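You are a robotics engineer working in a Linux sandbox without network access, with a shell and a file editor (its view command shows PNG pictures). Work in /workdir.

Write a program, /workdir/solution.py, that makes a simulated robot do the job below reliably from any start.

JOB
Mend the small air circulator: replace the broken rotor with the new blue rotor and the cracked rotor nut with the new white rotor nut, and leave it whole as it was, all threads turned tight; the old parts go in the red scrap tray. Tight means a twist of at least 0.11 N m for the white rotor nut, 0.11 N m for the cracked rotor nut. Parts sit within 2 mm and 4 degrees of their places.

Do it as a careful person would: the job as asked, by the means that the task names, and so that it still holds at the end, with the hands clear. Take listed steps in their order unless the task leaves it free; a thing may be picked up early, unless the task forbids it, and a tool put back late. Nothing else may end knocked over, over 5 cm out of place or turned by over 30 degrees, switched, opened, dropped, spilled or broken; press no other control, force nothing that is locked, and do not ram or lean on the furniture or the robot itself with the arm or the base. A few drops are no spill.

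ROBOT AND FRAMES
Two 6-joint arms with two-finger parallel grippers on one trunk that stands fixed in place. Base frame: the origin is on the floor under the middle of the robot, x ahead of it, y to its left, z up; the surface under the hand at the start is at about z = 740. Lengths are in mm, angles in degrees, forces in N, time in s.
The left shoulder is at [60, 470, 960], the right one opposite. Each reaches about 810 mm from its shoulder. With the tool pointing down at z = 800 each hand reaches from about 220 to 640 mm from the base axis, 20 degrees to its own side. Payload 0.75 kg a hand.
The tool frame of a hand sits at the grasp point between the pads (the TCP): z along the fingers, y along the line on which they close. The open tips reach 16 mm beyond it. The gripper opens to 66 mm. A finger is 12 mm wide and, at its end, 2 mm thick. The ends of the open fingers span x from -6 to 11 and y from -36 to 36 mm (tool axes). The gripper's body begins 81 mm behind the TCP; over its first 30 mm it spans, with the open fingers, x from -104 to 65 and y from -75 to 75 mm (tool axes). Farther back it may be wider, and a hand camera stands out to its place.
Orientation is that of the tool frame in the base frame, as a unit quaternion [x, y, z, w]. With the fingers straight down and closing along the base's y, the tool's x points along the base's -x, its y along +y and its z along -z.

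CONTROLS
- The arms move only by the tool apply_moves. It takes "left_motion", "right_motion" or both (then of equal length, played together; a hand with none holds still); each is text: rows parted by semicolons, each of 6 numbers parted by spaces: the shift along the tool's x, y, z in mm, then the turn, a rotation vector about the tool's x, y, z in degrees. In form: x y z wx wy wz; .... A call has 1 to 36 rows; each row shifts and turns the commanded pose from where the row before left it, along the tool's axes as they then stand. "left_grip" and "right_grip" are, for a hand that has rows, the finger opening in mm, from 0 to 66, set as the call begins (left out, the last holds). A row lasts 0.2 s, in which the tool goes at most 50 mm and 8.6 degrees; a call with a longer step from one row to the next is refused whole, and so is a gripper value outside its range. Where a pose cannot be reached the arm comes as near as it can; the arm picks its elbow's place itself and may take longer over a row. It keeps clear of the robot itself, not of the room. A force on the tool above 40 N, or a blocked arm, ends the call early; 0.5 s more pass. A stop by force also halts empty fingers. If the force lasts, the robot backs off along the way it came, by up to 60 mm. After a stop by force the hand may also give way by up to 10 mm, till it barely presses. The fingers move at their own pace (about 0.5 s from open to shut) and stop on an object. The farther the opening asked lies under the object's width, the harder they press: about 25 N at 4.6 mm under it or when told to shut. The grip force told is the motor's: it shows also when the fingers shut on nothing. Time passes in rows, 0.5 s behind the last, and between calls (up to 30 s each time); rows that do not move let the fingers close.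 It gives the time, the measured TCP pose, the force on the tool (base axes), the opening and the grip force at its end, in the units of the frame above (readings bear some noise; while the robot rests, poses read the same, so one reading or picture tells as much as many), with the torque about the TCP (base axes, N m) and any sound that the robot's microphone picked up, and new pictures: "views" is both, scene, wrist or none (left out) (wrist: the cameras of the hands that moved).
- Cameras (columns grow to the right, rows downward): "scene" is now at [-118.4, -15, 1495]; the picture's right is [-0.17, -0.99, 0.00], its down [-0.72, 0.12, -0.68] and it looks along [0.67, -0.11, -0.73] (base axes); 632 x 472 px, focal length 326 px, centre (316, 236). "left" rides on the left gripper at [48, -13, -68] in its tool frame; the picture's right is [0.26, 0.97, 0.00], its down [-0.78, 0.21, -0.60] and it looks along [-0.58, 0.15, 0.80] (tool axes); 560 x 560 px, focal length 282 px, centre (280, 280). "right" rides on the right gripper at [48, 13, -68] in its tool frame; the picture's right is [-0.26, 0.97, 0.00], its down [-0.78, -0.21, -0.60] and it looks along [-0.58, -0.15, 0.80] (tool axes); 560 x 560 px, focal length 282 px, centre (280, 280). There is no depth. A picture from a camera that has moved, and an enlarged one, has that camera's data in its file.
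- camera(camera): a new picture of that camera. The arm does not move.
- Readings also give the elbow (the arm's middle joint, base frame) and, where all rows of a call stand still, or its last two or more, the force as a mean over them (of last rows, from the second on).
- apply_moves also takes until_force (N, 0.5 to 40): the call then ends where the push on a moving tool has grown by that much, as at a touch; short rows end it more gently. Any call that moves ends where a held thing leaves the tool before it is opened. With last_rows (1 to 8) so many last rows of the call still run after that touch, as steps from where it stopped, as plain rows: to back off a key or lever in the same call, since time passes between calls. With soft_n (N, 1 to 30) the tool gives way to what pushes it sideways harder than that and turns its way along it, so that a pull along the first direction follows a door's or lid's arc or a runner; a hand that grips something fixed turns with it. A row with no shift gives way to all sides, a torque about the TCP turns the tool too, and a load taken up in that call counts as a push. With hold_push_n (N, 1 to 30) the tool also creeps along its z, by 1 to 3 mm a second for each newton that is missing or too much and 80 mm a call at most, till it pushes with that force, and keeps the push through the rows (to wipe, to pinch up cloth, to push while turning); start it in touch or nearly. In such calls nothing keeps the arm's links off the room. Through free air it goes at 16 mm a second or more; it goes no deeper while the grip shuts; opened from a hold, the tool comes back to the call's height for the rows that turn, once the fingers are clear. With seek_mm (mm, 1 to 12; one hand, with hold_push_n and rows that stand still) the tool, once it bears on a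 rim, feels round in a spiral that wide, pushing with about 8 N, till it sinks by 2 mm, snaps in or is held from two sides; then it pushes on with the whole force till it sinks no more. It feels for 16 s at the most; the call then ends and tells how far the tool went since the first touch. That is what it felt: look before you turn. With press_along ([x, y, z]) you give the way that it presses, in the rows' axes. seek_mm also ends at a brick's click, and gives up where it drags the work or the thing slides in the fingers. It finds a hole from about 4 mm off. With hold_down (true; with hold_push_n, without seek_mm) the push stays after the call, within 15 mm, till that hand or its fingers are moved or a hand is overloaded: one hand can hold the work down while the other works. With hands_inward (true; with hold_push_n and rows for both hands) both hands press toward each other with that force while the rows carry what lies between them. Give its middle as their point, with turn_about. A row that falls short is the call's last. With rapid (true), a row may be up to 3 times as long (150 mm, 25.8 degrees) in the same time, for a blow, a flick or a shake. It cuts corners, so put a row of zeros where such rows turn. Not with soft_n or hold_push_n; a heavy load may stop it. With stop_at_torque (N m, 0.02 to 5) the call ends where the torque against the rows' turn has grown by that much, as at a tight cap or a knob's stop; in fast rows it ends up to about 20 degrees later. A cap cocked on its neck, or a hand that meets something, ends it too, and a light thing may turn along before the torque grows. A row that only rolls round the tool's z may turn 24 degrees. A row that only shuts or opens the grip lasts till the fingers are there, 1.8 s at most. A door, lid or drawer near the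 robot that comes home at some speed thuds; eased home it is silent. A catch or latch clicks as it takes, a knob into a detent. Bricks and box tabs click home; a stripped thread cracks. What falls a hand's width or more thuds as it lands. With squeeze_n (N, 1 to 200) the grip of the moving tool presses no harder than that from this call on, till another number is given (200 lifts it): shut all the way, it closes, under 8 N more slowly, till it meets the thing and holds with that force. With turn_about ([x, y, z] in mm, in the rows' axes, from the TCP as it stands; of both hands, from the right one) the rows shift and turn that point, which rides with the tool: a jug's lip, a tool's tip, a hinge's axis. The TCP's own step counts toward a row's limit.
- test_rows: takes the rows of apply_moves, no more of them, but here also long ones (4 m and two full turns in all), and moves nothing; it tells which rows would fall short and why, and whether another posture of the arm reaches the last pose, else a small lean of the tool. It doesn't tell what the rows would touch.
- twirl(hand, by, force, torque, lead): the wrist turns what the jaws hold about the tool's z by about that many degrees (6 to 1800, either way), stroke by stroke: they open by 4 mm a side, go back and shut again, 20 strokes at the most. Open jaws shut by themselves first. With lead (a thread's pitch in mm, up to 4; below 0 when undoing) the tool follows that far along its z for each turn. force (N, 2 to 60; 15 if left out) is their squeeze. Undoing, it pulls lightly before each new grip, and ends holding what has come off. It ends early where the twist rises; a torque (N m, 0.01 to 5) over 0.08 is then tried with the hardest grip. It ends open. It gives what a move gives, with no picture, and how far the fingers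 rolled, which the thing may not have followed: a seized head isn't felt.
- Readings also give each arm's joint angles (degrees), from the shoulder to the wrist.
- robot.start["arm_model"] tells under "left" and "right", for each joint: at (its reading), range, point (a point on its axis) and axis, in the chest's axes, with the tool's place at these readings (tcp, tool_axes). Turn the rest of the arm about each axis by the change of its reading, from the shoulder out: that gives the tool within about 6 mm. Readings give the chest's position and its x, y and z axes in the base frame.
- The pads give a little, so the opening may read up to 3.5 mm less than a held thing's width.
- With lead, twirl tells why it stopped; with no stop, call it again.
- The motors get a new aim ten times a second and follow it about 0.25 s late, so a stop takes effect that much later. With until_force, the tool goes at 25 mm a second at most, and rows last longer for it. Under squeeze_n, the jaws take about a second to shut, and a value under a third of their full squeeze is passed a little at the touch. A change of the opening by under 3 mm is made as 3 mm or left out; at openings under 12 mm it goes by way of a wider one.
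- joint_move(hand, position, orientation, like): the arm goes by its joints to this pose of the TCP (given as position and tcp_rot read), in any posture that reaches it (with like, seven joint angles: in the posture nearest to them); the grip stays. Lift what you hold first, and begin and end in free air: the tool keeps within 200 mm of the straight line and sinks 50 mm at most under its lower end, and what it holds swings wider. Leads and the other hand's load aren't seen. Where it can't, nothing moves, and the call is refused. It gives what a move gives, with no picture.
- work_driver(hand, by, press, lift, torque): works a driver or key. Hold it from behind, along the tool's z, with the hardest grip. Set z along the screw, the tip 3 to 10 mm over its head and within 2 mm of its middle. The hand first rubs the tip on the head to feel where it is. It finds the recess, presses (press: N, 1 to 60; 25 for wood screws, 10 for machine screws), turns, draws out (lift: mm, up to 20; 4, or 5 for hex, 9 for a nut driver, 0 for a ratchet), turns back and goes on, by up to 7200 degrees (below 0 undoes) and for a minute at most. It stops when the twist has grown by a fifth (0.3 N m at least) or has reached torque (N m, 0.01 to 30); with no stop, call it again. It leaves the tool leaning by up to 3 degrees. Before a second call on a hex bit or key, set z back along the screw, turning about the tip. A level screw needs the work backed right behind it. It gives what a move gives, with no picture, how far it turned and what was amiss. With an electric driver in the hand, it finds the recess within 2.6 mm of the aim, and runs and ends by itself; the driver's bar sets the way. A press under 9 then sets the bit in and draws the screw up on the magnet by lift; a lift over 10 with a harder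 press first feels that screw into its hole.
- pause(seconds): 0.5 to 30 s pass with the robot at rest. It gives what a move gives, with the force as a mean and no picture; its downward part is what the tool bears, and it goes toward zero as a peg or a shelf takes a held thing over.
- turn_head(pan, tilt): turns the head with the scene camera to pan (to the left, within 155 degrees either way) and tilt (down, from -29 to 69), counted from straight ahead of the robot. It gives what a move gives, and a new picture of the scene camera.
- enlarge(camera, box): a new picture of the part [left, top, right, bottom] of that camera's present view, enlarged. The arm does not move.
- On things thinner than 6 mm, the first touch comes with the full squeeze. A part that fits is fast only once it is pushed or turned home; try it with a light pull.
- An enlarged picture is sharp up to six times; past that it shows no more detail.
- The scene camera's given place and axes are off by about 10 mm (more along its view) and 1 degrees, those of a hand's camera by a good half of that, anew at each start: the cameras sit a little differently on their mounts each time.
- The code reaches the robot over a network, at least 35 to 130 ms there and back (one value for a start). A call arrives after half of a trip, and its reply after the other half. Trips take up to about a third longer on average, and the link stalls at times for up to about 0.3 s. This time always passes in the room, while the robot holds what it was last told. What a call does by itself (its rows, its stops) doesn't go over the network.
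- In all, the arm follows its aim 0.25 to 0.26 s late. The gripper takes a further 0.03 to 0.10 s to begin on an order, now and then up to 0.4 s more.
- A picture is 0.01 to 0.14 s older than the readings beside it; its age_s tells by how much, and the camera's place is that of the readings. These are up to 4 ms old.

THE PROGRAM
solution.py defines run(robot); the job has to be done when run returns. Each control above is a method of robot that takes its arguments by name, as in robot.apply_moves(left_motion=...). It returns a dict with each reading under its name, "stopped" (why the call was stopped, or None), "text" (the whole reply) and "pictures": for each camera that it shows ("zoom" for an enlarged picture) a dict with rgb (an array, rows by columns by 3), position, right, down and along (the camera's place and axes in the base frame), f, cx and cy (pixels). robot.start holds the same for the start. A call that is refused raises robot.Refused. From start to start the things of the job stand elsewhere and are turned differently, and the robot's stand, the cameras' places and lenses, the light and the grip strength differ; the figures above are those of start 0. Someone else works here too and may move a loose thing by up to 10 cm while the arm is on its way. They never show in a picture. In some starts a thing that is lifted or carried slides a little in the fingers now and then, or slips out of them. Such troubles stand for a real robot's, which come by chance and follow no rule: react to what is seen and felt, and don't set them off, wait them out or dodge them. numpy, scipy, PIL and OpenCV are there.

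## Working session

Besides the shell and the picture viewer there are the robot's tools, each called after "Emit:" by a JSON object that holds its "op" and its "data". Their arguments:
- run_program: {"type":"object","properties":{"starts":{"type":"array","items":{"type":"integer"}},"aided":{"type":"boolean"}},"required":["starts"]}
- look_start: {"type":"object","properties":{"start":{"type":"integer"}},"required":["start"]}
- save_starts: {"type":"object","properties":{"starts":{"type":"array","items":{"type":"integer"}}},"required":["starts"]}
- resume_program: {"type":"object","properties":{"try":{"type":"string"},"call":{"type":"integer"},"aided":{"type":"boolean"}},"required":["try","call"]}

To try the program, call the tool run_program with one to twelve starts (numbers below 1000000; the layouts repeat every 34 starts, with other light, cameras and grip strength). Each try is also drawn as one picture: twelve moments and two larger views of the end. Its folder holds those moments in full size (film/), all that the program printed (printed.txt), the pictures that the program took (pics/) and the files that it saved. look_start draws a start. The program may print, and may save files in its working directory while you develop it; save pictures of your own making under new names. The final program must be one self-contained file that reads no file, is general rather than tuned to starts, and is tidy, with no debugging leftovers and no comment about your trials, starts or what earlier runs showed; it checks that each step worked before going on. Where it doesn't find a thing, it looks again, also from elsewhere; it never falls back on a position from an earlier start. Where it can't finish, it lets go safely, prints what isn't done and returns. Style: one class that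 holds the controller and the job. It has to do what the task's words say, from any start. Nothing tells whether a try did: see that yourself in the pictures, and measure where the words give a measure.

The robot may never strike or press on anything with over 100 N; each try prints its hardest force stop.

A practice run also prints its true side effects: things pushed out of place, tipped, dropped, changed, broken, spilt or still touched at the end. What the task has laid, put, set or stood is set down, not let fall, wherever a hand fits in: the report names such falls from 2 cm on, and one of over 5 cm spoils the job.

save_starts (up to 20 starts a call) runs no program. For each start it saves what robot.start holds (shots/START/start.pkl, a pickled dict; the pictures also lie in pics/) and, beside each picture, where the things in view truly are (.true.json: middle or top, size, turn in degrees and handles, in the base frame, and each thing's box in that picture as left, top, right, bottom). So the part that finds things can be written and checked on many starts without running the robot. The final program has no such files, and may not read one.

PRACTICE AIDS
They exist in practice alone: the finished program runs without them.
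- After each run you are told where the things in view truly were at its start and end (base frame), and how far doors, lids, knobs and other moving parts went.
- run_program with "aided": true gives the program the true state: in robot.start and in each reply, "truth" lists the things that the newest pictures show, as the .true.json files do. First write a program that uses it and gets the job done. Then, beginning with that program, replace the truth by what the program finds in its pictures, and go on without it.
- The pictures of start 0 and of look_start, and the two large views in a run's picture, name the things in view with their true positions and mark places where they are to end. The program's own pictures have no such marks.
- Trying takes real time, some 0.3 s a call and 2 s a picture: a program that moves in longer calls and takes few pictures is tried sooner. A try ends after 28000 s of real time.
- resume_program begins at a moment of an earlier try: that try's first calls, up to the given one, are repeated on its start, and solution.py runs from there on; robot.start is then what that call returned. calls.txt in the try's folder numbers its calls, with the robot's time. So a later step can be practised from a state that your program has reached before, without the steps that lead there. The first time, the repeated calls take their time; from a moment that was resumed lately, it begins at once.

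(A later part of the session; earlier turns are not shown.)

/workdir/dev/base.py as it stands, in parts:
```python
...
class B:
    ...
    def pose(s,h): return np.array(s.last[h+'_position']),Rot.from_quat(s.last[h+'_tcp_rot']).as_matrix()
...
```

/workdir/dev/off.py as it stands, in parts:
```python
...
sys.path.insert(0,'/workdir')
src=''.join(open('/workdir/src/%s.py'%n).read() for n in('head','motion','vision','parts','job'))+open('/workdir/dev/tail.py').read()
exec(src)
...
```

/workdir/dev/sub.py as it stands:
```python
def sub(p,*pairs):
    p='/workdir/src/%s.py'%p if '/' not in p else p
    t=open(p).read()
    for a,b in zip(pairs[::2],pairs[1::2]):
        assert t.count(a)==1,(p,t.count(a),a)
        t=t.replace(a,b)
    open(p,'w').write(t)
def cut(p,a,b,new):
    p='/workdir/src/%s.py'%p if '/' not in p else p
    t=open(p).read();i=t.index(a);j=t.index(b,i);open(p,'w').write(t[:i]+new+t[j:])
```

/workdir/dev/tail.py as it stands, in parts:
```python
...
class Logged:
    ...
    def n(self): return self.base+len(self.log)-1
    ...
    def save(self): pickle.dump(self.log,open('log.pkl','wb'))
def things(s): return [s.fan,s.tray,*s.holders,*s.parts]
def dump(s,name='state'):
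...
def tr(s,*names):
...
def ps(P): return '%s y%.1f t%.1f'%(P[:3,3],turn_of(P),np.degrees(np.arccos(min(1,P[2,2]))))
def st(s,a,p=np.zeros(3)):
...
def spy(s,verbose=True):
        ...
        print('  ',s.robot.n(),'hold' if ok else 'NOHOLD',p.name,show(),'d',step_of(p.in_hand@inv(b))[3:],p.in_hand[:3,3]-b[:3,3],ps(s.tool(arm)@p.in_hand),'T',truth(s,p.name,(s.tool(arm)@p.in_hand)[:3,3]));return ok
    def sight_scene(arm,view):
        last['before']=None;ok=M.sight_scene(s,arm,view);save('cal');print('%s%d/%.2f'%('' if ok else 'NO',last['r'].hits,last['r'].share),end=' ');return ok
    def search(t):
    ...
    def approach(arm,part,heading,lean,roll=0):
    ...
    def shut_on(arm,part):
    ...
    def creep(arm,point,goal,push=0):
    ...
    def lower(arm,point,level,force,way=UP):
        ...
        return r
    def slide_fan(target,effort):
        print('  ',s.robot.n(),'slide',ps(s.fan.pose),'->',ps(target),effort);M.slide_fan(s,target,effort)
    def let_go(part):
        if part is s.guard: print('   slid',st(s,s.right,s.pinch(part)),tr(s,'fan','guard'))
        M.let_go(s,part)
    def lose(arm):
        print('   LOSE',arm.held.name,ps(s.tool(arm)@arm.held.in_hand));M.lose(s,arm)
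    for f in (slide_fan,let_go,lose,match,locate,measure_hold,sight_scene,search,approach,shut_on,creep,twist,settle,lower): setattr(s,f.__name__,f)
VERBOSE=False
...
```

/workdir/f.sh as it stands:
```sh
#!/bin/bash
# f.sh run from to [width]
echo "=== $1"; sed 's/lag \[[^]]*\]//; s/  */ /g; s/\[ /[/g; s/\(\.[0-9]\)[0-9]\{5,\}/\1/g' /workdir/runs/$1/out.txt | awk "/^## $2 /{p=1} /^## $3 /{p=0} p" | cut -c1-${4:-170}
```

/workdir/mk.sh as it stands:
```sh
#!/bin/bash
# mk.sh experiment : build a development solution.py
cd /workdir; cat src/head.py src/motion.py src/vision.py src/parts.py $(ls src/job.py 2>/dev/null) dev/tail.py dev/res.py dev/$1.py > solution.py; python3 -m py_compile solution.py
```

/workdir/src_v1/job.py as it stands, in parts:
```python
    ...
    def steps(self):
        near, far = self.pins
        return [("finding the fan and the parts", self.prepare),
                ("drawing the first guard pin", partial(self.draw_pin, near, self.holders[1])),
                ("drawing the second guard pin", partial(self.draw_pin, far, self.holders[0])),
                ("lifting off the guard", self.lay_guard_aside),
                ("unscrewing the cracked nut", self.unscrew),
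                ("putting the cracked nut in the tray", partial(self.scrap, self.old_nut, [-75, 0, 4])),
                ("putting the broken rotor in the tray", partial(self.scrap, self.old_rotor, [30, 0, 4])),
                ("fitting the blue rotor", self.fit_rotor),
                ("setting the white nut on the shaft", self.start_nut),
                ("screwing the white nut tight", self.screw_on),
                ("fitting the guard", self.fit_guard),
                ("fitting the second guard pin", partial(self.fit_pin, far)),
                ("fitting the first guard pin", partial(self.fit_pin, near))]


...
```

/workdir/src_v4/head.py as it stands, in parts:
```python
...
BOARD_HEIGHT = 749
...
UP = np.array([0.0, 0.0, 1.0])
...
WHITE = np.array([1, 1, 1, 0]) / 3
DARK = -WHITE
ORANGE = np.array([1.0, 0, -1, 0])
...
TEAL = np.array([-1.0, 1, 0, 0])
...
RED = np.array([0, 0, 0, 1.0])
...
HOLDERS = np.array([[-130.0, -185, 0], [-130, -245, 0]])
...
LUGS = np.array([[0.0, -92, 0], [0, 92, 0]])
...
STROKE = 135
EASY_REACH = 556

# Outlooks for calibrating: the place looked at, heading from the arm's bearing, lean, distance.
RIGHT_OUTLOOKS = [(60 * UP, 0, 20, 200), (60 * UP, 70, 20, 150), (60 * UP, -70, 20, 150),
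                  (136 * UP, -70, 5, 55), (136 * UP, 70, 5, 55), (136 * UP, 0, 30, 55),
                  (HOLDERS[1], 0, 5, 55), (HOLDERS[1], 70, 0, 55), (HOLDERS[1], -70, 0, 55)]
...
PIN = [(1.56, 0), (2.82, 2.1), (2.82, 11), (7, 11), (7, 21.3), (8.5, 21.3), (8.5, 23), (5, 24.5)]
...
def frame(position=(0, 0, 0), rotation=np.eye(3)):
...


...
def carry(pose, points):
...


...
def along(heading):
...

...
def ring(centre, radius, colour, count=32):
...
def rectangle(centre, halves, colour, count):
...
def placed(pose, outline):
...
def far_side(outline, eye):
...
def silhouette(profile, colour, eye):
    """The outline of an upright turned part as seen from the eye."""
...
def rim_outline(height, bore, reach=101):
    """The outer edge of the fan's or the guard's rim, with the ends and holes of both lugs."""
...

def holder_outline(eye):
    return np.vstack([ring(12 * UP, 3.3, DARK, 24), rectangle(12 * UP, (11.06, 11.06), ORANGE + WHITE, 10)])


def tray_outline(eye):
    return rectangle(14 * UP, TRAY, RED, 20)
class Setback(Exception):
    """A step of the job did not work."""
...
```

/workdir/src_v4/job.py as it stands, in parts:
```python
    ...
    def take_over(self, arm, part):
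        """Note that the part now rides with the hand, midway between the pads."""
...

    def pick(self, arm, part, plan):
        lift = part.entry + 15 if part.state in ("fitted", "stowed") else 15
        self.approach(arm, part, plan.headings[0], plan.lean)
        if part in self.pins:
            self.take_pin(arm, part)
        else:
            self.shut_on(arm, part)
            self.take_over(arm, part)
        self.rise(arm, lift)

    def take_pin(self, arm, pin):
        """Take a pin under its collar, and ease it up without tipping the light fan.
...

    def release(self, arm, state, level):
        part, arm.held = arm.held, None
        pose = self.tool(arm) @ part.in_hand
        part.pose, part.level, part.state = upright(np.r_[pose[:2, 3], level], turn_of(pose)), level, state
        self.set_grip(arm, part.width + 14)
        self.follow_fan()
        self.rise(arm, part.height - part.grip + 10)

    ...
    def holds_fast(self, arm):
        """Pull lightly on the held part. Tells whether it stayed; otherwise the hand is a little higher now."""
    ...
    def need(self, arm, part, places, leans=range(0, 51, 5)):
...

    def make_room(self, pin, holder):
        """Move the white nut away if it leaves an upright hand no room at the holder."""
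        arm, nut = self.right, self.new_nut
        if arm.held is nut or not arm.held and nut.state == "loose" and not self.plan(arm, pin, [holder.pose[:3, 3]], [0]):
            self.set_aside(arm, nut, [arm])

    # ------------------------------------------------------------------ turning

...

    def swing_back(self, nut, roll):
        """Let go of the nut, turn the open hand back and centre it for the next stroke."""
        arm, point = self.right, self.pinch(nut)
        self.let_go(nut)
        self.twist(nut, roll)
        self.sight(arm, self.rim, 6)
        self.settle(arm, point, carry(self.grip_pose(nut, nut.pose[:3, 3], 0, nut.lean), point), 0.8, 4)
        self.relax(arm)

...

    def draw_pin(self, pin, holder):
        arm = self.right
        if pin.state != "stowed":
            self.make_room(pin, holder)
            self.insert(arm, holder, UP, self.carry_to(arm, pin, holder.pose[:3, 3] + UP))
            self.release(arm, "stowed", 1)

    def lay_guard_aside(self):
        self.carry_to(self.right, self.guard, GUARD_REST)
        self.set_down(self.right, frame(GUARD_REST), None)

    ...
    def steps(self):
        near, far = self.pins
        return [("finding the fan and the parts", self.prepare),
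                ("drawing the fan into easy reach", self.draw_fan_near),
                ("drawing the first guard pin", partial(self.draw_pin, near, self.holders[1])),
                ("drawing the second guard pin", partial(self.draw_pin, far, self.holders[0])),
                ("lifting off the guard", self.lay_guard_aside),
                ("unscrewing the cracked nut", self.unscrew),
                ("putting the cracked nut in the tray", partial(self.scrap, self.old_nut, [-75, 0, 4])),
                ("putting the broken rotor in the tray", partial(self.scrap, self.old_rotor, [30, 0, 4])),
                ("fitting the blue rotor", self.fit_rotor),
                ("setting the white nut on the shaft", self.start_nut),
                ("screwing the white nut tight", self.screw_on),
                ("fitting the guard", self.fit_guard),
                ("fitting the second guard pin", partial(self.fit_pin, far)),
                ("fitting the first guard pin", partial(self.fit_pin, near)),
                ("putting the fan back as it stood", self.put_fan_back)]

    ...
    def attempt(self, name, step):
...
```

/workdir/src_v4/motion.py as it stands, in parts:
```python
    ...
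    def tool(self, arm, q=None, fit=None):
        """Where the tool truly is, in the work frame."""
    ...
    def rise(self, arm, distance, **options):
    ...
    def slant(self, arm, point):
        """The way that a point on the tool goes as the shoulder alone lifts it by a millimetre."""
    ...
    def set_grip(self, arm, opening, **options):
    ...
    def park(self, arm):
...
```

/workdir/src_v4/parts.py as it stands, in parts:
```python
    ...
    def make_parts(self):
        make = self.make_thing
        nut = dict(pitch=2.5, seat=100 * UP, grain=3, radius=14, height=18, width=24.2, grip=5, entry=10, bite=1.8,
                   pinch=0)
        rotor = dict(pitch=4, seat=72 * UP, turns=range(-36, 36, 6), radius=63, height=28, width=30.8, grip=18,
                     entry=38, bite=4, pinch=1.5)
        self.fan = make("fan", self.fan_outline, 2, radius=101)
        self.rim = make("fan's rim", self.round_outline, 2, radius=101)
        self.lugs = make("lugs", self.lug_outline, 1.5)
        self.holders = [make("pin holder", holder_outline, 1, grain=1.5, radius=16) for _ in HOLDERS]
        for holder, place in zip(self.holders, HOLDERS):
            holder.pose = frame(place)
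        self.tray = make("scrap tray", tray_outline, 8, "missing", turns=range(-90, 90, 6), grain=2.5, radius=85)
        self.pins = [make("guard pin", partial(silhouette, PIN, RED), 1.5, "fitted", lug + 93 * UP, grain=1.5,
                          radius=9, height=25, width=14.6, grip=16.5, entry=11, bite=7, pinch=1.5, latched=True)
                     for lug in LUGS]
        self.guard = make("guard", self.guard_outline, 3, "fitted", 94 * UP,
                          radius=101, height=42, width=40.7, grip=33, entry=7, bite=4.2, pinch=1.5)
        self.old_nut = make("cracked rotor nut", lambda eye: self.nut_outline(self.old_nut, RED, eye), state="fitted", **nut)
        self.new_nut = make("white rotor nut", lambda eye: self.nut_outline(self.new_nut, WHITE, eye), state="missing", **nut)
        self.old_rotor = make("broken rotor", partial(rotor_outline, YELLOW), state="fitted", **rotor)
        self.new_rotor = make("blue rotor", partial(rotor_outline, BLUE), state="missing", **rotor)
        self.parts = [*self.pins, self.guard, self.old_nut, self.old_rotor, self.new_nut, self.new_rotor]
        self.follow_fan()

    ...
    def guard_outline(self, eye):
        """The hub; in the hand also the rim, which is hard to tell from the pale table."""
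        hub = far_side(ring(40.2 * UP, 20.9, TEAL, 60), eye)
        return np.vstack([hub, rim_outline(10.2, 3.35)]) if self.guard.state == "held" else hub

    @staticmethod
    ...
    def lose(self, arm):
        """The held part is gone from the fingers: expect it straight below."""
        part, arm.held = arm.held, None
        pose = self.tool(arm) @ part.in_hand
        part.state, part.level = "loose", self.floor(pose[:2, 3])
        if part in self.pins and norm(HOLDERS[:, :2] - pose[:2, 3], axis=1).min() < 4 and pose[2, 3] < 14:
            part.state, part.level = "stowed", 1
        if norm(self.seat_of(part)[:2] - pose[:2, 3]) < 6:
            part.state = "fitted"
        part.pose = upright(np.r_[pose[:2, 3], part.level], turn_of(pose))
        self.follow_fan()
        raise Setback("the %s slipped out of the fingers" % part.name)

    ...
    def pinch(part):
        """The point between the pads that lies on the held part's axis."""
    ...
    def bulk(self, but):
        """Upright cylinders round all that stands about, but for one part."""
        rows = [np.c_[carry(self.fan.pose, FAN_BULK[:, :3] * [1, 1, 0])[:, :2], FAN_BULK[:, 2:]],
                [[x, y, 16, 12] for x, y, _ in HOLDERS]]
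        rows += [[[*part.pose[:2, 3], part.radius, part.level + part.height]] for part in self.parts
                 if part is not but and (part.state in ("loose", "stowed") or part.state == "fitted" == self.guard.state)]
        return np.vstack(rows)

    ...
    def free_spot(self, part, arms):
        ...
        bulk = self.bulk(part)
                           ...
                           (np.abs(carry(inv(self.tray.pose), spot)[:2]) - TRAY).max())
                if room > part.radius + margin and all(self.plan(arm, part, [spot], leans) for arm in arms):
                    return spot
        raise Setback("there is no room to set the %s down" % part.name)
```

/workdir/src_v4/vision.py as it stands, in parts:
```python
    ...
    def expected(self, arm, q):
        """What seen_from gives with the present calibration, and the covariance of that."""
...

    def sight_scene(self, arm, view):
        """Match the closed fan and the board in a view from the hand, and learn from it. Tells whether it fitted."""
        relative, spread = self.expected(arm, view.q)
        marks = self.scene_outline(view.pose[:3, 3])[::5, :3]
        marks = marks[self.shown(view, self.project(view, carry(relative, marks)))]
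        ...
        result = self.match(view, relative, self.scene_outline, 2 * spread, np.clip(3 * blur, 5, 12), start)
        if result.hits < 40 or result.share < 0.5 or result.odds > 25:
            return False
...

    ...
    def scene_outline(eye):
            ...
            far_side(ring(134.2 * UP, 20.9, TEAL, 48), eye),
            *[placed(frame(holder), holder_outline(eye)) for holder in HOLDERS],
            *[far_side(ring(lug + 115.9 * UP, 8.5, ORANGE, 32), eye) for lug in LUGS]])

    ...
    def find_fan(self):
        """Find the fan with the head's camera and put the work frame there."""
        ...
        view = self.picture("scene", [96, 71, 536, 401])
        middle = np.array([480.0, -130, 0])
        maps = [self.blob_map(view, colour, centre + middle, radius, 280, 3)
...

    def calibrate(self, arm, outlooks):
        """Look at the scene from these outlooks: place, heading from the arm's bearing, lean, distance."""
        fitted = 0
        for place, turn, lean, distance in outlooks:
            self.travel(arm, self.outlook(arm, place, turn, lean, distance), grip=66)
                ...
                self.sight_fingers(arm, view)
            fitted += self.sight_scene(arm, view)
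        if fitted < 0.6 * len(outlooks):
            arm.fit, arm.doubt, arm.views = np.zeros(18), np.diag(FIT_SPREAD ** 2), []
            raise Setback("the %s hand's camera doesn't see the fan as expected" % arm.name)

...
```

View /workdir/pics/m.png

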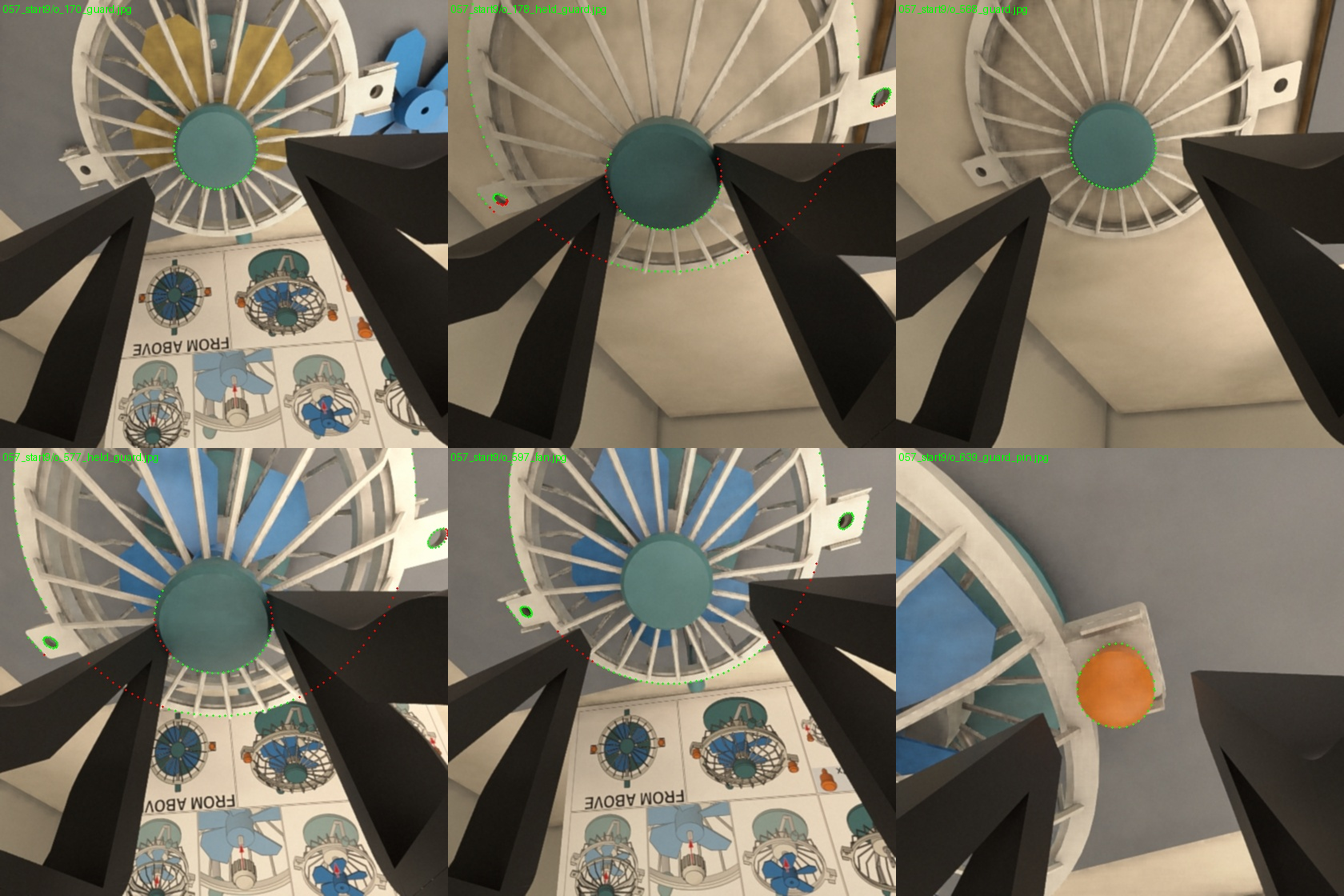

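```bash
cd /workdir && cat > /tmp/e1.py <<'EOF'
exec(open('/workdir/dev/sub.py').read())
sub('head','EASY_REACH = 556\n','',
'''def holder_outline(eye):
    return np.vstack([ring(12 * UP, 3.3, DARK, 24), rectangle(12 * UP, (11.06, 11.06), ORANGE + WHITE, 10)])


''','')
sub('vision',
'''            *[placed(frame(holder), holder_outline(eye)) for holder in HOLDERS],
''','''            *[ring(holder + 12 * UP, 3.3, DARK, 24) for holder in HOLDERS],
            *[rectangle(holder + 12 * UP, (11.06, 11.06), ORANGE + WHITE, 10) for holder in HOLDERS],
''',
'''    def sight_scene(self, arm, view):
        """Match the closed fan and the board in a view from the hand, and learn from it. Tells whether it fitted."""
        relative, spread = self.expected(arm, view.q)
''','''    def sight_scene(self, arm, view, share):
        """Match the closed fan and the board in a view from the hand, and learn from it if this share of them fits."""
        relative, spread = self.expected(arm, view.q)
        view.pose = inv(relative)
''','result.share < 0.5 or result.odds > 25','result.share < share or result.odds > 25',
'middle = np.array([480.0, -130, 0])','middle = np.array([480, -130, BOARD_HEIGHT]) - self.origin',
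'''        """Look at the scene from these outlooks: place, heading from the arm's bearing, lean, distance."""
        fitted = 0
''','''        """Look at the scene from these outlooks; a doubtful view waits till the clear ones have been learnt."""
        doubtful = []
''','''            fitted += self.sight_scene(arm, view)
        if fitted < 0.6 * len(outlooks):
''','''            if not self.sight_scene(arm, view, 0.72):
                doubtful.append(view)
        if sum(not self.sight_scene(arm, view, 0.5) for view in doubtful) > 0.4 * len(outlooks):
''')
sub('parts',
'''        self.holders = [make("pin holder", holder_outline, 1, grain=1.5, radius=16) for _ in HOLDERS]
        for holder, place in zip(self.holders, HOLDERS):
            holder.pose = frame(place)
''','',
'''3, "fitted", 94 * UP,
                          radius''','''3, "fitted", 94 * UP, turns=range(-90, 90, 3),
                          radius''',
'''        """The hub; in the hand also the rim, which is hard to tell from the pale table."""
        hub = far_side(ring(40.2 * UP, 20.9, TEAL, 60), eye)
        return np.vstack([hub, rim_outline(10.2, 3.35)]) if self.guard.state == "held" else hub
''','''        """The hub and the pins; in the hand also the rim, which is hard to tell from the pale table."""
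        held = self.guard.state == "held"
        rows = [far_side(ring(40.2 * UP, 20.9, TEAL, 60), eye)]
        rim = rim_outline(10.2, 3.35)
        for pin, lug in zip(self.pins, LUGS):
            if pin.state == "fitted":
                foot = lug - 0.8 * held * UP
                rows.append(placed(frame(foot), silhouette(PIN[3:], RED, eye - foot)))
                rim = rim[norm((rim[:, :3] - lug)[:, :2], axis=1) > 13]
        return np.vstack(rows + [rim] * held)
''',
'''        if part in self.pins and norm(HOLDERS[:, :2] - pose[:2, 3], axis=1).min() < 4 and pose[2, 3] < 14:
            part.state, part.level = "stowed", 1
''','',
'''(part.state in ("loose", "stowed") or''','''(part.state == "loose" or''',
'''                if room > part.radius + margin and all(self.plan(arm, part, [spot], leans) for arm in arms):
''','''                if room > part.radius + margin and all(
                        self.plan(arm, part, [spot], [part.lean] if arm.held is part else leans) for arm in arms):
''')
cut('job','    def pick(self','    def release(','''    def pick(self, arm, part, plan):
        lift = part.entry + 15 if part.state == "fitted" else 15
        self.approach(arm, part, plan.headings[0], plan.lean)
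        self.shut_on(arm, part)
        self.take_over(arm, part)
        if part is self.guard and part.level > 50 and self.holds_fast(arm):
            self.release(arm, "fitted", part.level)
            raise Setback("the guard is still held by a pin")
        self.rise(arm, lift)

''')
cut('job','    def make_room(','    # ------------------------------------------------------------------ turning','')
cut('job','    def slide_fan(','    def swing_back(','')
cut('job','    def draw_pin(','    def lay_guard_aside(','''    def loosen_pin(self, pin):
        """Draw a pin out of its catch without tipping the light fan, and leave it in the guard's lug to ride along.

        Fingers that shut with their tips pressed on the lug squeeze the pin's collar upward.
        """
        arm, point = self.right, self.pinch(pin)
        plan = self.need(arm, pin, [pin.pose[:3, 3]])
        self.approach(arm, pin, plan.headings[0], plan.lean)
        level = carry(self.tool(arm), point)[2] - 9
        for push in (8, 12, 16):
            self.set_grip(arm, pin.width + 5)
            self.lower(arm, point, level, push)
            self.sound, low = "", carry(self.tool(arm), point)
            self.shut_on(arm, pin)
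            for pull in range(0, push + 1, 2):
                if "pop" in self.sound or carry(self.tool(arm), point)[2] > low[2] + 3:
                    break
                self.creep(arm, point, low + 5 * UP, -pull)
            self.lower(arm, point, low[2] + 2, 3, self.slant(arm, point))
            pin.latched = "pop" not in self.sound
            if not pin.latched:
                break
        self.let_go(pin)
        self.rise(arm, 20)
        if pin.latched:
            raise Setback("the guard pin doesn't come loose")

''')
sub('job','''                ("drawing the fan into easy reach", self.draw_fan_near),
                ("drawing the first guard pin", partial(self.draw_pin, near, self.holders[1])),
                ("drawing the second guard pin", partial(self.draw_pin, far, self.holders[0])),
''','''                ("loosening the first guard pin", partial(self.loosen_pin, near)),
                ("loosening the second guard pin", partial(self.loosen_pin, far)),
''','''partial(self.fit_pin, near)),
                ("putting the fan back as it stood", self.put_fan_back)]''','partial(self.fit_pin, near))]')
sub('/workdir/dev/tail.py','[s.fan,s.tray,*s.holders,*s.parts]','[s.fan,s.tray,*s.parts]',
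'''    def slide_fan(target,effort):
        print('  ',s.robot.n(),'slide',ps(s.fan.pose),'->',ps(target),effort);M.slide_fan(s,target,effort)
''','','(slide_fan,let_go,','(let_go,',
"def sight_scene(arm,view):","def sight_scene(arm,view,share):","M.sight_scene(s,arm,view)","M.sight_scene(s,arm,view,share)",
"""        if part is s.guard: print('   slid',st(s,s.right,s.pinch(part)),tr(s,'fan','guard'))
        M.let_go(s,part)""","""        M.let_go(s,part)
        if part in s.pins: print('   letgo',st(s,s.right,s.pinch(part)),tr(s,'fan','guard','guard pin'))""")
EOF
python3 /tmp/e1.py && cat > dev/w3.py <<'EOF'
def main(s):
    s.park(s.left);s.park(s.right);s.find_fan();s.calibrate(s.right,RIGHT_OUTLOOKS);print()
    S=s.steps()
    for k in (1,2,3,10,11,12):
        print('##',k,S[k][0])
        if not s.attempt(*S[k]): print('GAVE UP');return
        s.park(s.right) if k in (3,10) else None
        print('  TRUE',tr(s,'fan','guard','guard pin'))
        dump(s,'s%02d'%(k+1))
    s.park(s.right)
EOF
./mk.sh w3; cat dev/t_plan.py
```

```text
exec(open('/workdir/dev/off.py').read())
import json
for i in range(34):
    th=[]
    for c in ('scene','left','right'): th+=json.load(open(f'/workdir/shots/{i}/pics/000_{c}.true.json'))['things']
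    g=lambda n:[t for t in th if t['name']==n and 'centre' in t][0]
    s=Mender(SimpleNamespace(start=pickle.load(open(f'/workdir/shots/{i}/start.pkl','rb'))))
    s.origin=np.r_[g('small fan body')['centre'][:2],749]
    for t,n in((s.new_nut,'white rotor nut'),(s.new_rotor,'blue rotor'),(s.tray,'red scrap tray')):
        t.pose=upright(np.r_[np.array(g(n)['centre'][:2])-s.origin[:2],0],g(n)['yaw']+90);t.state='loose'
    s.survey=lambda:0
    def tf(t,e): s.fan.pose=t;s.follow_fan()
    s.slide_fan=tf;s.park=lambda a:0
    o='%d R%d'%(i,norm((s.fan.pose-s.mount(s.right))[:2,3]))
    s.draw_fan_near();o+=' d%d y%d'%(norm(s.fan.pose[:2,3]),turn_of(s.fan.pose))
    if i==7: print(s.free_spot(s.new_nut,[s.right]))
    L=lambda d:getattr(d,'lean',None)
    for p,h in zip(s.pins,HOLDERS[::-1]):
        o+=' %s'%(L(s.plan(s.right,p,[p.pose[:3,3],h+UP])))
    o+=' g %s'%L(s.plan(s.right,s.guard,[s.guard.pose[:3,3],GUARD_REST]))
    s.guard.state='loose';s.guard.pose=upright(GUARD_REST);s.guard.level=-9
    for p,h in zip(s.pins,HOLDERS): p.state='stowed';p.pose=frame(h+UP);p.level=1
    s.approach=lambda *a:0;s.stand_over(s.old_nut,0);o+=' sw%d'%s.old_nut.lean
    for p in(s.old_nut,s.old_rotor):
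        try: sp=s.free_spot(p,s.arms);o+=' spot %s %s'%(sp[:2].astype(int),[L(s.plan(a,p,[sp])) for a in s.arms])
        except Setback: o+=' NOSPOT'
    for p in(s.new_rotor,s.new_nut):
        d=s.plan(s.right,p,[p.pose[:3,3],s.seat_of(p)],range(0,21,5))
        o+=' | '+('direct %d h%d'%(d.lean,d.headings[0]-s.azimuth(s.right,p.pose[:3,3])) if d else 'relay %s'%[L(s.plan(a,p,[p.pose[:3,3]])) for a in s.arms])
        p.state='fitted'
    print(o.replace('  ',' '))
```

Emit:
{"op": "run_program", "data": {"starts": [7,9,30,31], "aided": true}}

```text
start 7: the program ran to its end; ended at 373 s after 260 calls; force stops 0; side effects: none; picture: runs/060_start7/film.png
truly, at the start (base frame, mm): blue rotor middle [520.0, 139.0, 763.0], turned -90.0 degrees; front guard middle [470.0, -35.0, 864.0], turned -90.0 degrees; white rotor nut middle [310.0, -227.0, 758.0], turned 81.0 degrees; guard pin middle [470.0, 57.0, 854.0], turned -90.0 degrees; guard pin middle [470.0, -127.0, 854.0], turned -90.0 degrees; broken rotor middle [463.0, -38.0, 835.0], turned -90.0 degrees; cracked rotor nut middle [470.0, -35.0, 858.0], turned -90.0 degrees; red scrap tray top [450.0, 319.0, 753.0], turned -90.0 degrees; small fan body middle [470.0, -35.0, 804.0], turned -90.0 degrees; fan parts board middle [450.0, 30.0, 750.0], turned -90.0 degrees; red scrap tray middle [450.0, 319.0, 760.0], turned -90.0 degrees
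truly, at the end (base frame, mm): blue rotor middle [520.0, 139.0, 763.0], turned -90.0 degrees; front guard middle [471.0, -35.0, 864.0], turned -91.0 degrees; white rotor nut middle [310.0, -227.0, 758.0], turned 81.0 degrees; guard pin middle [471.0, 57.0, 854.0], turned -80.0 degrees; guard pin middle [470.0, -127.0, 854.0], turned -80.0 degrees; broken rotor middle [463.0, -38.0, 835.0], turned -91.0 degrees; red scrap tray top [450.0, 319.0, 753.0], turned -90.0 degrees; red scrap tray middle [450.0, 319.0, 760.0], turned -90.0 degrees

start 9: the program ran to its end; ended at 209 s after 145 calls; force stops 0; side effects: none; picture: runs/060_start9/film.png
truly, at the start (base frame, mm): blue rotor middle [470.0, -11.0, 763.0], turned -90.0 degrees; front guard middle [420.0, -185.0, 864.0], turned -90.0 degrees; white rotor nut middle [427.0, -346.0, 758.0], turned 66.0 degrees; guard pin middle [420.0, -93.0, 854.0], turned -90.0 degrees; guard pin middle [420.0, -277.0, 854.0], turned -90.0 degrees; broken rotor middle [413.0, -188.0, 835.0], turned -90.0 degrees; red scrap tray top [400.0, 169.0, 753.0], turned -90.0 degrees; small fan body middle [420.0, -185.0, 804.0], turned -90.0 degrees; fan parts board middle [400.0, -120.0, 750.0], turned -90.0 degrees; red scrap tray middle [400.0, 169.0, 760.0], turned -90.0 degrees; small air circulator leaflet middle [708.0, -196.0, 873.0], turned -97.0 degrees
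truly, at the end (base frame, mm): blue rotor middle [470.0, -11.0, 763.0], turned -90.0 degrees; front guard middle [419.0, -185.0, 864.0], turned -90.0 degrees; white rotor nut middle [427.0, -346.0, 758.0], turned 66.0 degrees; guard pin middle [419.0, -94.0, 854.0], turned -90.0 degrees; guard pin middle [419.0, -277.0, 855.0], turned -88.0 degrees; broken rotor middle [412.0, -189.0, 835.0], turned -90.0 degrees; red scrap tray top [400.0, 169.0, 753.0], turned -90.0 degrees; small fan body middle [419.0, -186.0, 804.0], turned -90.0 degrees; fan parts board middle [400.0, -120.0, 750.0], turned -90.0 degrees; small air circulator leaflet middle [708.0, -196.0, 873.0], turned -97.0 degrees; red scrap tray middle [400.0, 169.0, 760.0], turned -90.0 degrees

start 30: the program ran to its end; ended at 369 s after 253 calls; force stops 0; side effects: none; picture: runs/060_start30/film.png
truly, at the start (base frame, mm): blue rotor middle [568.0, -2.0, 763.0], turned -4.0 degrees; front guard middle [570.0, -185.0, 864.0], turned -90.0 degrees; white rotor nut middle [586.0, -320.0, 758.0], turned 122.0 degrees; guard pin middle [570.0, -277.0, 854.0], turned -90.0 degrees; broken rotor middle [563.0, -188.0, 835.0], turned -90.0 degrees; cracked rotor nut middle [570.0, -185.0, 858.0], turned -90.0 degrees; red scrap tray top [550.0, 169.0, 753.0], turned -90.0 degrees; small fan body middle [570.0, -185.0, 804.0], turned -90.0 degrees; fan parts board middle [550.0, -120.0, 750.0], turned -90.0 degrees; red scrap tray middle [550.0, 169.0, 760.0], turned -90.0 degrees
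truly, at the end (base frame, mm): blue rotor middle [568.0, -2.0, 763.0], turned -3.0 degrees; front guard middle [571.0, -184.0, 864.0], turned -90.0 degrees; white rotor nut middle [586.0, -320.0, 758.0], turned 122.0 degrees; guard pin middle [572.0, -276.0, 854.0], turned -102.0 degrees; broken rotor middle [564.0, -187.0, 835.0], turned -89.0 degrees; red scrap tray top [550.0, 169.0, 753.0], turned -90.0 degrees; small fan body middle [571.0, -184.0, 804.0], turned -90.0 degrees; red scrap tray middle [550.0, 169.0, 760.0], turned -90.0 degrees

start 31: the program ran to its end; ended at 319 s after 205 calls; force stops 0; side effects: none; picture: runs/060_start31/film.png
truly, at the start (base frame, mm): blue rotor middle [485.0, 50.0, 763.0], turned 99.0 degrees; front guard middle [520.0, -135.0, 864.0], turned -90.0 degrees; white rotor nut middle [366.0, -328.0, 758.0], turned -154.0 degrees; guard pin middle [520.0, -43.0, 854.0], turned -90.0 degrees; guard pin middle [520.0, -227.0, 854.0], turned -90.0 degrees; broken rotor middle [513.0, -138.0, 835.0], turned -90.0 degrees; cracked rotor nut middle [520.0, -135.0, 858.0], turned -90.0 degrees; red scrap tray top [500.0, 219.0, 753.0], turned -90.0 degrees; fan parts board middle [500.0, -70.0, 750.0], turned -90.0 degrees; small fan body middle [520.0, -135.0, 804.0], turned -90.0 degrees; red scrap tray middle [500.0, 219.0, 760.0], turned -90.0 degrees
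truly, at the end (base frame, mm): blue rotor middle [485.0, 50.0, 763.0], turned 99.0 degrees; front guard middle [520.0, -136.0, 864.0], turned -91.0 degrees; white rotor nut middle [366.0, -328.0, 758.0], turned -154.0 degrees; guard pin middle [521.0, -43.0, 854.0], turned -99.0 degrees; guard pin middle [519.0, -227.0, 854.0], turned -102.0 degrees; broken rotor middle [512.0, -138.0, 835.0], turned -91.0 degrees; red scrap tray top [500.0, 219.0, 753.0], turned -90.0 degrees; red scrap tray middle [500.0, 219.0, 760.0], turned -90.0 degrees; small fan body middle [520.0, -135.0, 804.0], turned -91.0 degrees
```

```bash
cd /workdir && for s in 7 9; do ./f.sh 060_start$s 1 99 175 | grep -vE "creep|loc fan|== dump|settle"; done
```

```text
=== 060_start7
## 1 loosening the first guard pin
 41 approach right guard pin hd 0 lean 0 roll 0
 47 loc guard pin h40 s1.00 o0 [-0.2 -91.9 93.2] y0.1 t0.0 T [0, -92, 93] y0 t0
 60 lower [0.9 -90.8 116.5] to 106.3/8: 114.0/1.6 112.9/1.1 111.5/1.5 110.3/1.8 108.8/2.4 108.8/5.9 108.7/7.7 108.7/8.7 108.6/10.5 [1.1 -90.6]
 SOUND 61 pop
 shut 61 pt [1.8 -91.6 108.3] F [0. -1.3 12.8] Mz 0.11 gap 15.1
 61 lower [1.8 -91.6 108.3] to 110.6/3: [1.8 -91.6]
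 letgo 63 pt [1.6 -91.7 109.1] F [-2.7 -3. -0.7] Mz -0.03 gap 29.0 fan [0, 0, 0] y0 t0 | guard [0, 1, 94] y0 t0 | guard pin [0, 92, 93] y0 t0 [0, -92, 94] y-3 t0
 TRUE fan [0, 0, 0] y0 t0 | guard [0, 1, 94] y0 t0 | guard pin [0, 92, 93] y0 t0 [0, -92, 94] y-3 t0
## 2 loosening the second guard pin
 66 approach right guard pin hd 26 lean 30 roll 0
 72 loc guard pin h47 s0.69 o0 [-0.2 92.3 93.2] y-0.1 t0.0 T [0, 92, 93] y0 t0
 87 lower [-0.9 92.9 119.4] to 110.7/8: 116.5/0.8 116.0/-0.5 113.0/1.3 112.0/0.3 112.0/2.2 111.7/7.5 111.7/5.3 111.8/5.5 111.7/5.4 111.8/6.0 111.8/9.0 [-0.6 92.5]
 shut 88 pt [-0.3 92.4 112. ] F [1.9 3.6 12. ] Mz -0.01 gap 15.6
 91 lower [1. 90.5 114.8] to 113.8/3: 112.3/-0.3 [-1.4 92.3]
 101 lower [-1.4 92.8 112.3] to 110.7/12: 112.0/2.4 111.9/3.7 111.9/6.4 112.0/5.8 112.0/10.0 112.1/11.8 112.1/11.6 112.1/12.9 112.2/14.8 [-1.5 91.6]
 shut 102 pt [-2.1 93.2 112.5] F [4.2 1.3 16.2] Mz 0.05 gap 15.6
 107 lower [0.4 90.4 115.7] to 114.2/3: 112.7/0.1 [-1.3 92.4]
 115 lower [-2.8 91.4 113.1] to 110.7/16: 113.4/0.6 112.6/3.5 112.4/6.1 112.3/10.7 112.3/15.5 112.4/16.8 112.4/17.6 [-2.8 91.4]
 shut 116 pt [-3.8 92.4 112.5] F [9.9 11.4 17.5] Mz 0.03 gap 15.6
 SOUND 118 pop
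 121 lower [0.6 91.8 119.8] to 114.4/3: 116.9/-0.9 116.1/2.2 114.3/0.7 [-0.1 91.4]
 letgo 123 pt [0.3 91.5 114.2] F [2.8 3.5 1.2] Mz -0.03 gap 28.6 fan [1, 0, 0] y-1 t0 | guard [1, 1, 94] y-1 t0 | guard pin [2, 93, 94] y6 t0
 TRUE fan [1, 0, 0] y-1 t0 | guard [1, 1, 94] y-1 t0 | guard pin [2, 93, 94] y6 t0
## 3 lifting off the guard
 126 approach right guard hd -0 lean 15 roll 0
 131 loc guard h126 s0.91 o0 [1. 0.6 94.2] y-1.0 t0.2 T [1, 1, 94] y-1 t0
 shut 136 pt [0.4 -0.6 133.6] F [-3.2 -4.9 0.2] Mz -0.01 gap 40.8
 143 hold guard h124 s0.79 o0 d [-0.4 0.2 -0.3] [0.9 0.1 -0.5] [-22.2 -419.1 20.4] y0.3 t0.5 T [-22, -418, 19] y0 t0
 TRUE fan | guard [-21, -418, -9] y0 t0 | guard pin [-20, -326, -9] y11 t0 [-21, -510, -9] y10 t0
## 10 fitting the guard
 153 approach right guard hd 0 lean 15 roll 0
 157 loc guard h120 s0.88 o1 [-20.6 -419.1 -8.4] y0.1 t0.3 T [-21, -418, -9] y0 t0
 shut 160 pt [-20. -418.6 31.5] F [-1.5 -0.2 2.3] Mz 0.10 gap 40.8
 165 hold guard h141 s0.89 o1 d [0.7 0.1 0.4] [-0.2 -0.4 0.2] [0. 0.2 112.6] y-1.6 t0.6 T [0, 0, 111] y-1 t1
 176 lower [1. 0.9 103.9] to 99.4/3: 103.9/1.5 101.7/0.7 101.2/0.0 99.3/-0.7 [-1. -0.6]
 181 lower [-1. -0.6 99.3] to 94.2/3: 99.4/1.6 99.3/0.1 99.2/2.1 98.6/1.5 98.6/4.6 [-1. -0.4]
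 185 lower [-0.7 0.2 97.2] to 92.0/4: 97.3/-2.0 97.2/4.3 97.2/6.5 [-1.3 0.1]
 198 lower [-0. 0.1 105.6] to 99.4/3: 103.2/-1.1 104.0/-1.5 102.2/1.1 98.8/0.6 [-0.9 0.2]
 202 lower [-0.9 0.2 98.8] to 94.2/3: 98.7/-1.2 98.7/4.2 98.6/4.4 98.6/5.6 [-1.2 0.4]
 209 lower [-0.4 0. 96.6] to 92.0/4: 95.5/0.3 95.3/1.8 92.9/4.0 92.9/5.0 92.9/5.0 92.9/6.5 [-0.8 0.4]
 TRUE fan | guard [1, 0, 94] y-1 t0 | guard pin [2, 92, 94] y10 t0 [0, -92, 94] y10 t0
## 11 fitting the second guard pin
 224 loc guard pin h49 s0.70 o1 [1.4 92.2 93.8] y-0.5 t0.1 T [2, 92, 94] y10 t0
 SOUND 233 snap
 235 lower [1.5 92.9 123.2] to 113.9/8: 121.9/0.4 121.9/3.0 121.5/4.7 121.1/6.7 120.0/6.4 119.9/7.8 119.7/11.1 [0.6 93.2]
 TRUE fan [1, 0, 0] y-1 t0 | guard [1, 0, 94] y-1 t0 | guard pin [1, 92, 93] y10 t0
## 12 fitting the first guard pin
 244 loc guard pin h38 s1.00 o1 [-0.3 -92. 93.8] y-0.2 t0.0 T [0, -92, 94] y10 t0
 SOUND 251 snap
 254 lower [0.1 -91.3 123.8] to 113.0/8: 123.4/0.4 120.0/0.6 118.8/0.0 118.6/3.7 117.4/3.3 117.3/6.0 117.4/8.4 117.2/9.8 [0.9 -90.8]
 TRUE fan [1, 0, 0] y-1 t0 | guard [1, 0, 94] y-1 t0 | guard pin [1, 92, 93] y10 t0 [0, -92, 93] y10 t0
real time 666 cpu 7
=== 060_start9
## 1 loosening the first guard pin
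 41 approach right guard pin hd 0 lean 0 roll 0
 47 loc guard pin h37 s1.00 o0 [-0.1 -92.1 93. ] y0.0 t0.0 T [0, -92, 93] y0 t0
 57 lower [-0.5 -91.4 114.7] to 105.7/8: 112.6/0.8 110.4/0.5 109.4/2.0 109.3/4.0 109.2/8.3 109.2/8.4 109.3/8.8 [-0.1 -91.4]
 shut 58 pt [-0. -91.7 108.9] F [-1.1 -1.8 8.8] Mz 0.01 gap 14.1
 SOUND 59 pop
 59 lower [-1. -91.6 110.8] to 111.3/3: [-1. -91.6]
 letgo 61 pt [-0.3 -91. 112.3] F [0.8 0.8 -0.4] Mz -0.01 gap 29.2 fan [0, 0, 0] y0 t0 | guard [0, -1, 94] y0 t0 | guard pin [0, 92, 93] y0 t0 [-1, -92, 94] y-1 t0
 TRUE fan [0, 0, 0] y0 t0 | guard [0, -1, 94] y0 t0 | guard pin [0, 92, 93] y0 t0 [-1, -92, 94] y-1 t0
## 2 loosening the second guard pin
 64 approach right guard pin hd 0 lean 0 roll 0
 70 loc guard pin h38 s1.00 o0 [0.3 92. 93. ] y-0.4 t0.0 T [0, 92, 93] y0 t0
 78 lower [-0.3 91.4 114.2] to 105.2/8: 114.1/1.2 110.9/0.3 109.3/2.9 109.3/5.5 109.2/9.1 [-0.4 91.1]
 SOUND 79 pop
 shut 79 pt [-0.4 92. 109.3] F [-1.9 -3. 6.7] Mz 0.02 gap 14.1
 79 lower [-0.4 92. 109.3] to 111.2/3: [-0.4 92. ]
 SOUND 81 snap
 letgo 81 pt [-0.4 92.2 109.5] F [-3.1 -2.2 -0.9] Mz -0.02 gap 28.1 fan [0, 0, 0] y0 t0 | guard [0, -1, 94] y0 t0 | guard pin [0, 92, 93] y-1 t0
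 TRUE fan [0, 0, 0] y0 t0 | guard [0, -1, 94] y0 t0 | guard pin [0, 92, 93] y-1 t0
## 3 lifting off the guard
 84 approach right guard hd -0 lean 0 roll 0
 89 loc guard h114 s0.97 o1 [-0.5 -0.8 94.3] y-0.4 t0.2 T [0, -1, 94] y0 t0
 shut 94 pt [-1.8 -0.9 133.2] F [-1. -0.1 0.3] Mz -0.03 gap 40.7
While lifting off the guard: the guard is still held by a pin.
 100 approach right guard hd -0 lean 0 roll 0
 105 loc guard h116 s0.90 o0 [-0.7 -0.3 94. ] y-0.2 t0.2 T [-1, -1, 94] y0 t0
 shut 110 pt [-0.6 -0.7 131.5] F [0.3 1.9 -0.6] Mz 0.00 gap 40.7
While lifting off the guard: the guard is still held by a pin.
 116 approach right guard hd -0 lean 0 roll 0
 121 loc guard h118 s0.93 o1 [-1.1 -0.8 94. ] y-0.1 t0.3 T [-1, -1, 94] y0 t0
 shut 124 pt [-2.2 -0.7 132.1] F [2.2 1.5 1.3] Mz -0.07 gap 40.7
While lifting off the guard: the guard is still held by a pin.
 130 approach right guard hd -0 lean 0 roll 0
 135 loc guard h112 s0.97 o0 [-1.3 -0.6 93.8] y-0.0 t0.2 T [-1, -1, 94] y0 t0
 shut 139 pt [-1.5 -1.2 132.2] F [-1.5 -1.2 -0.5] Mz -0.03 gap 40.7
While lifting off the guard: the guard is still held by a pin.
GAVE UP
real time 245 cpu 5
```

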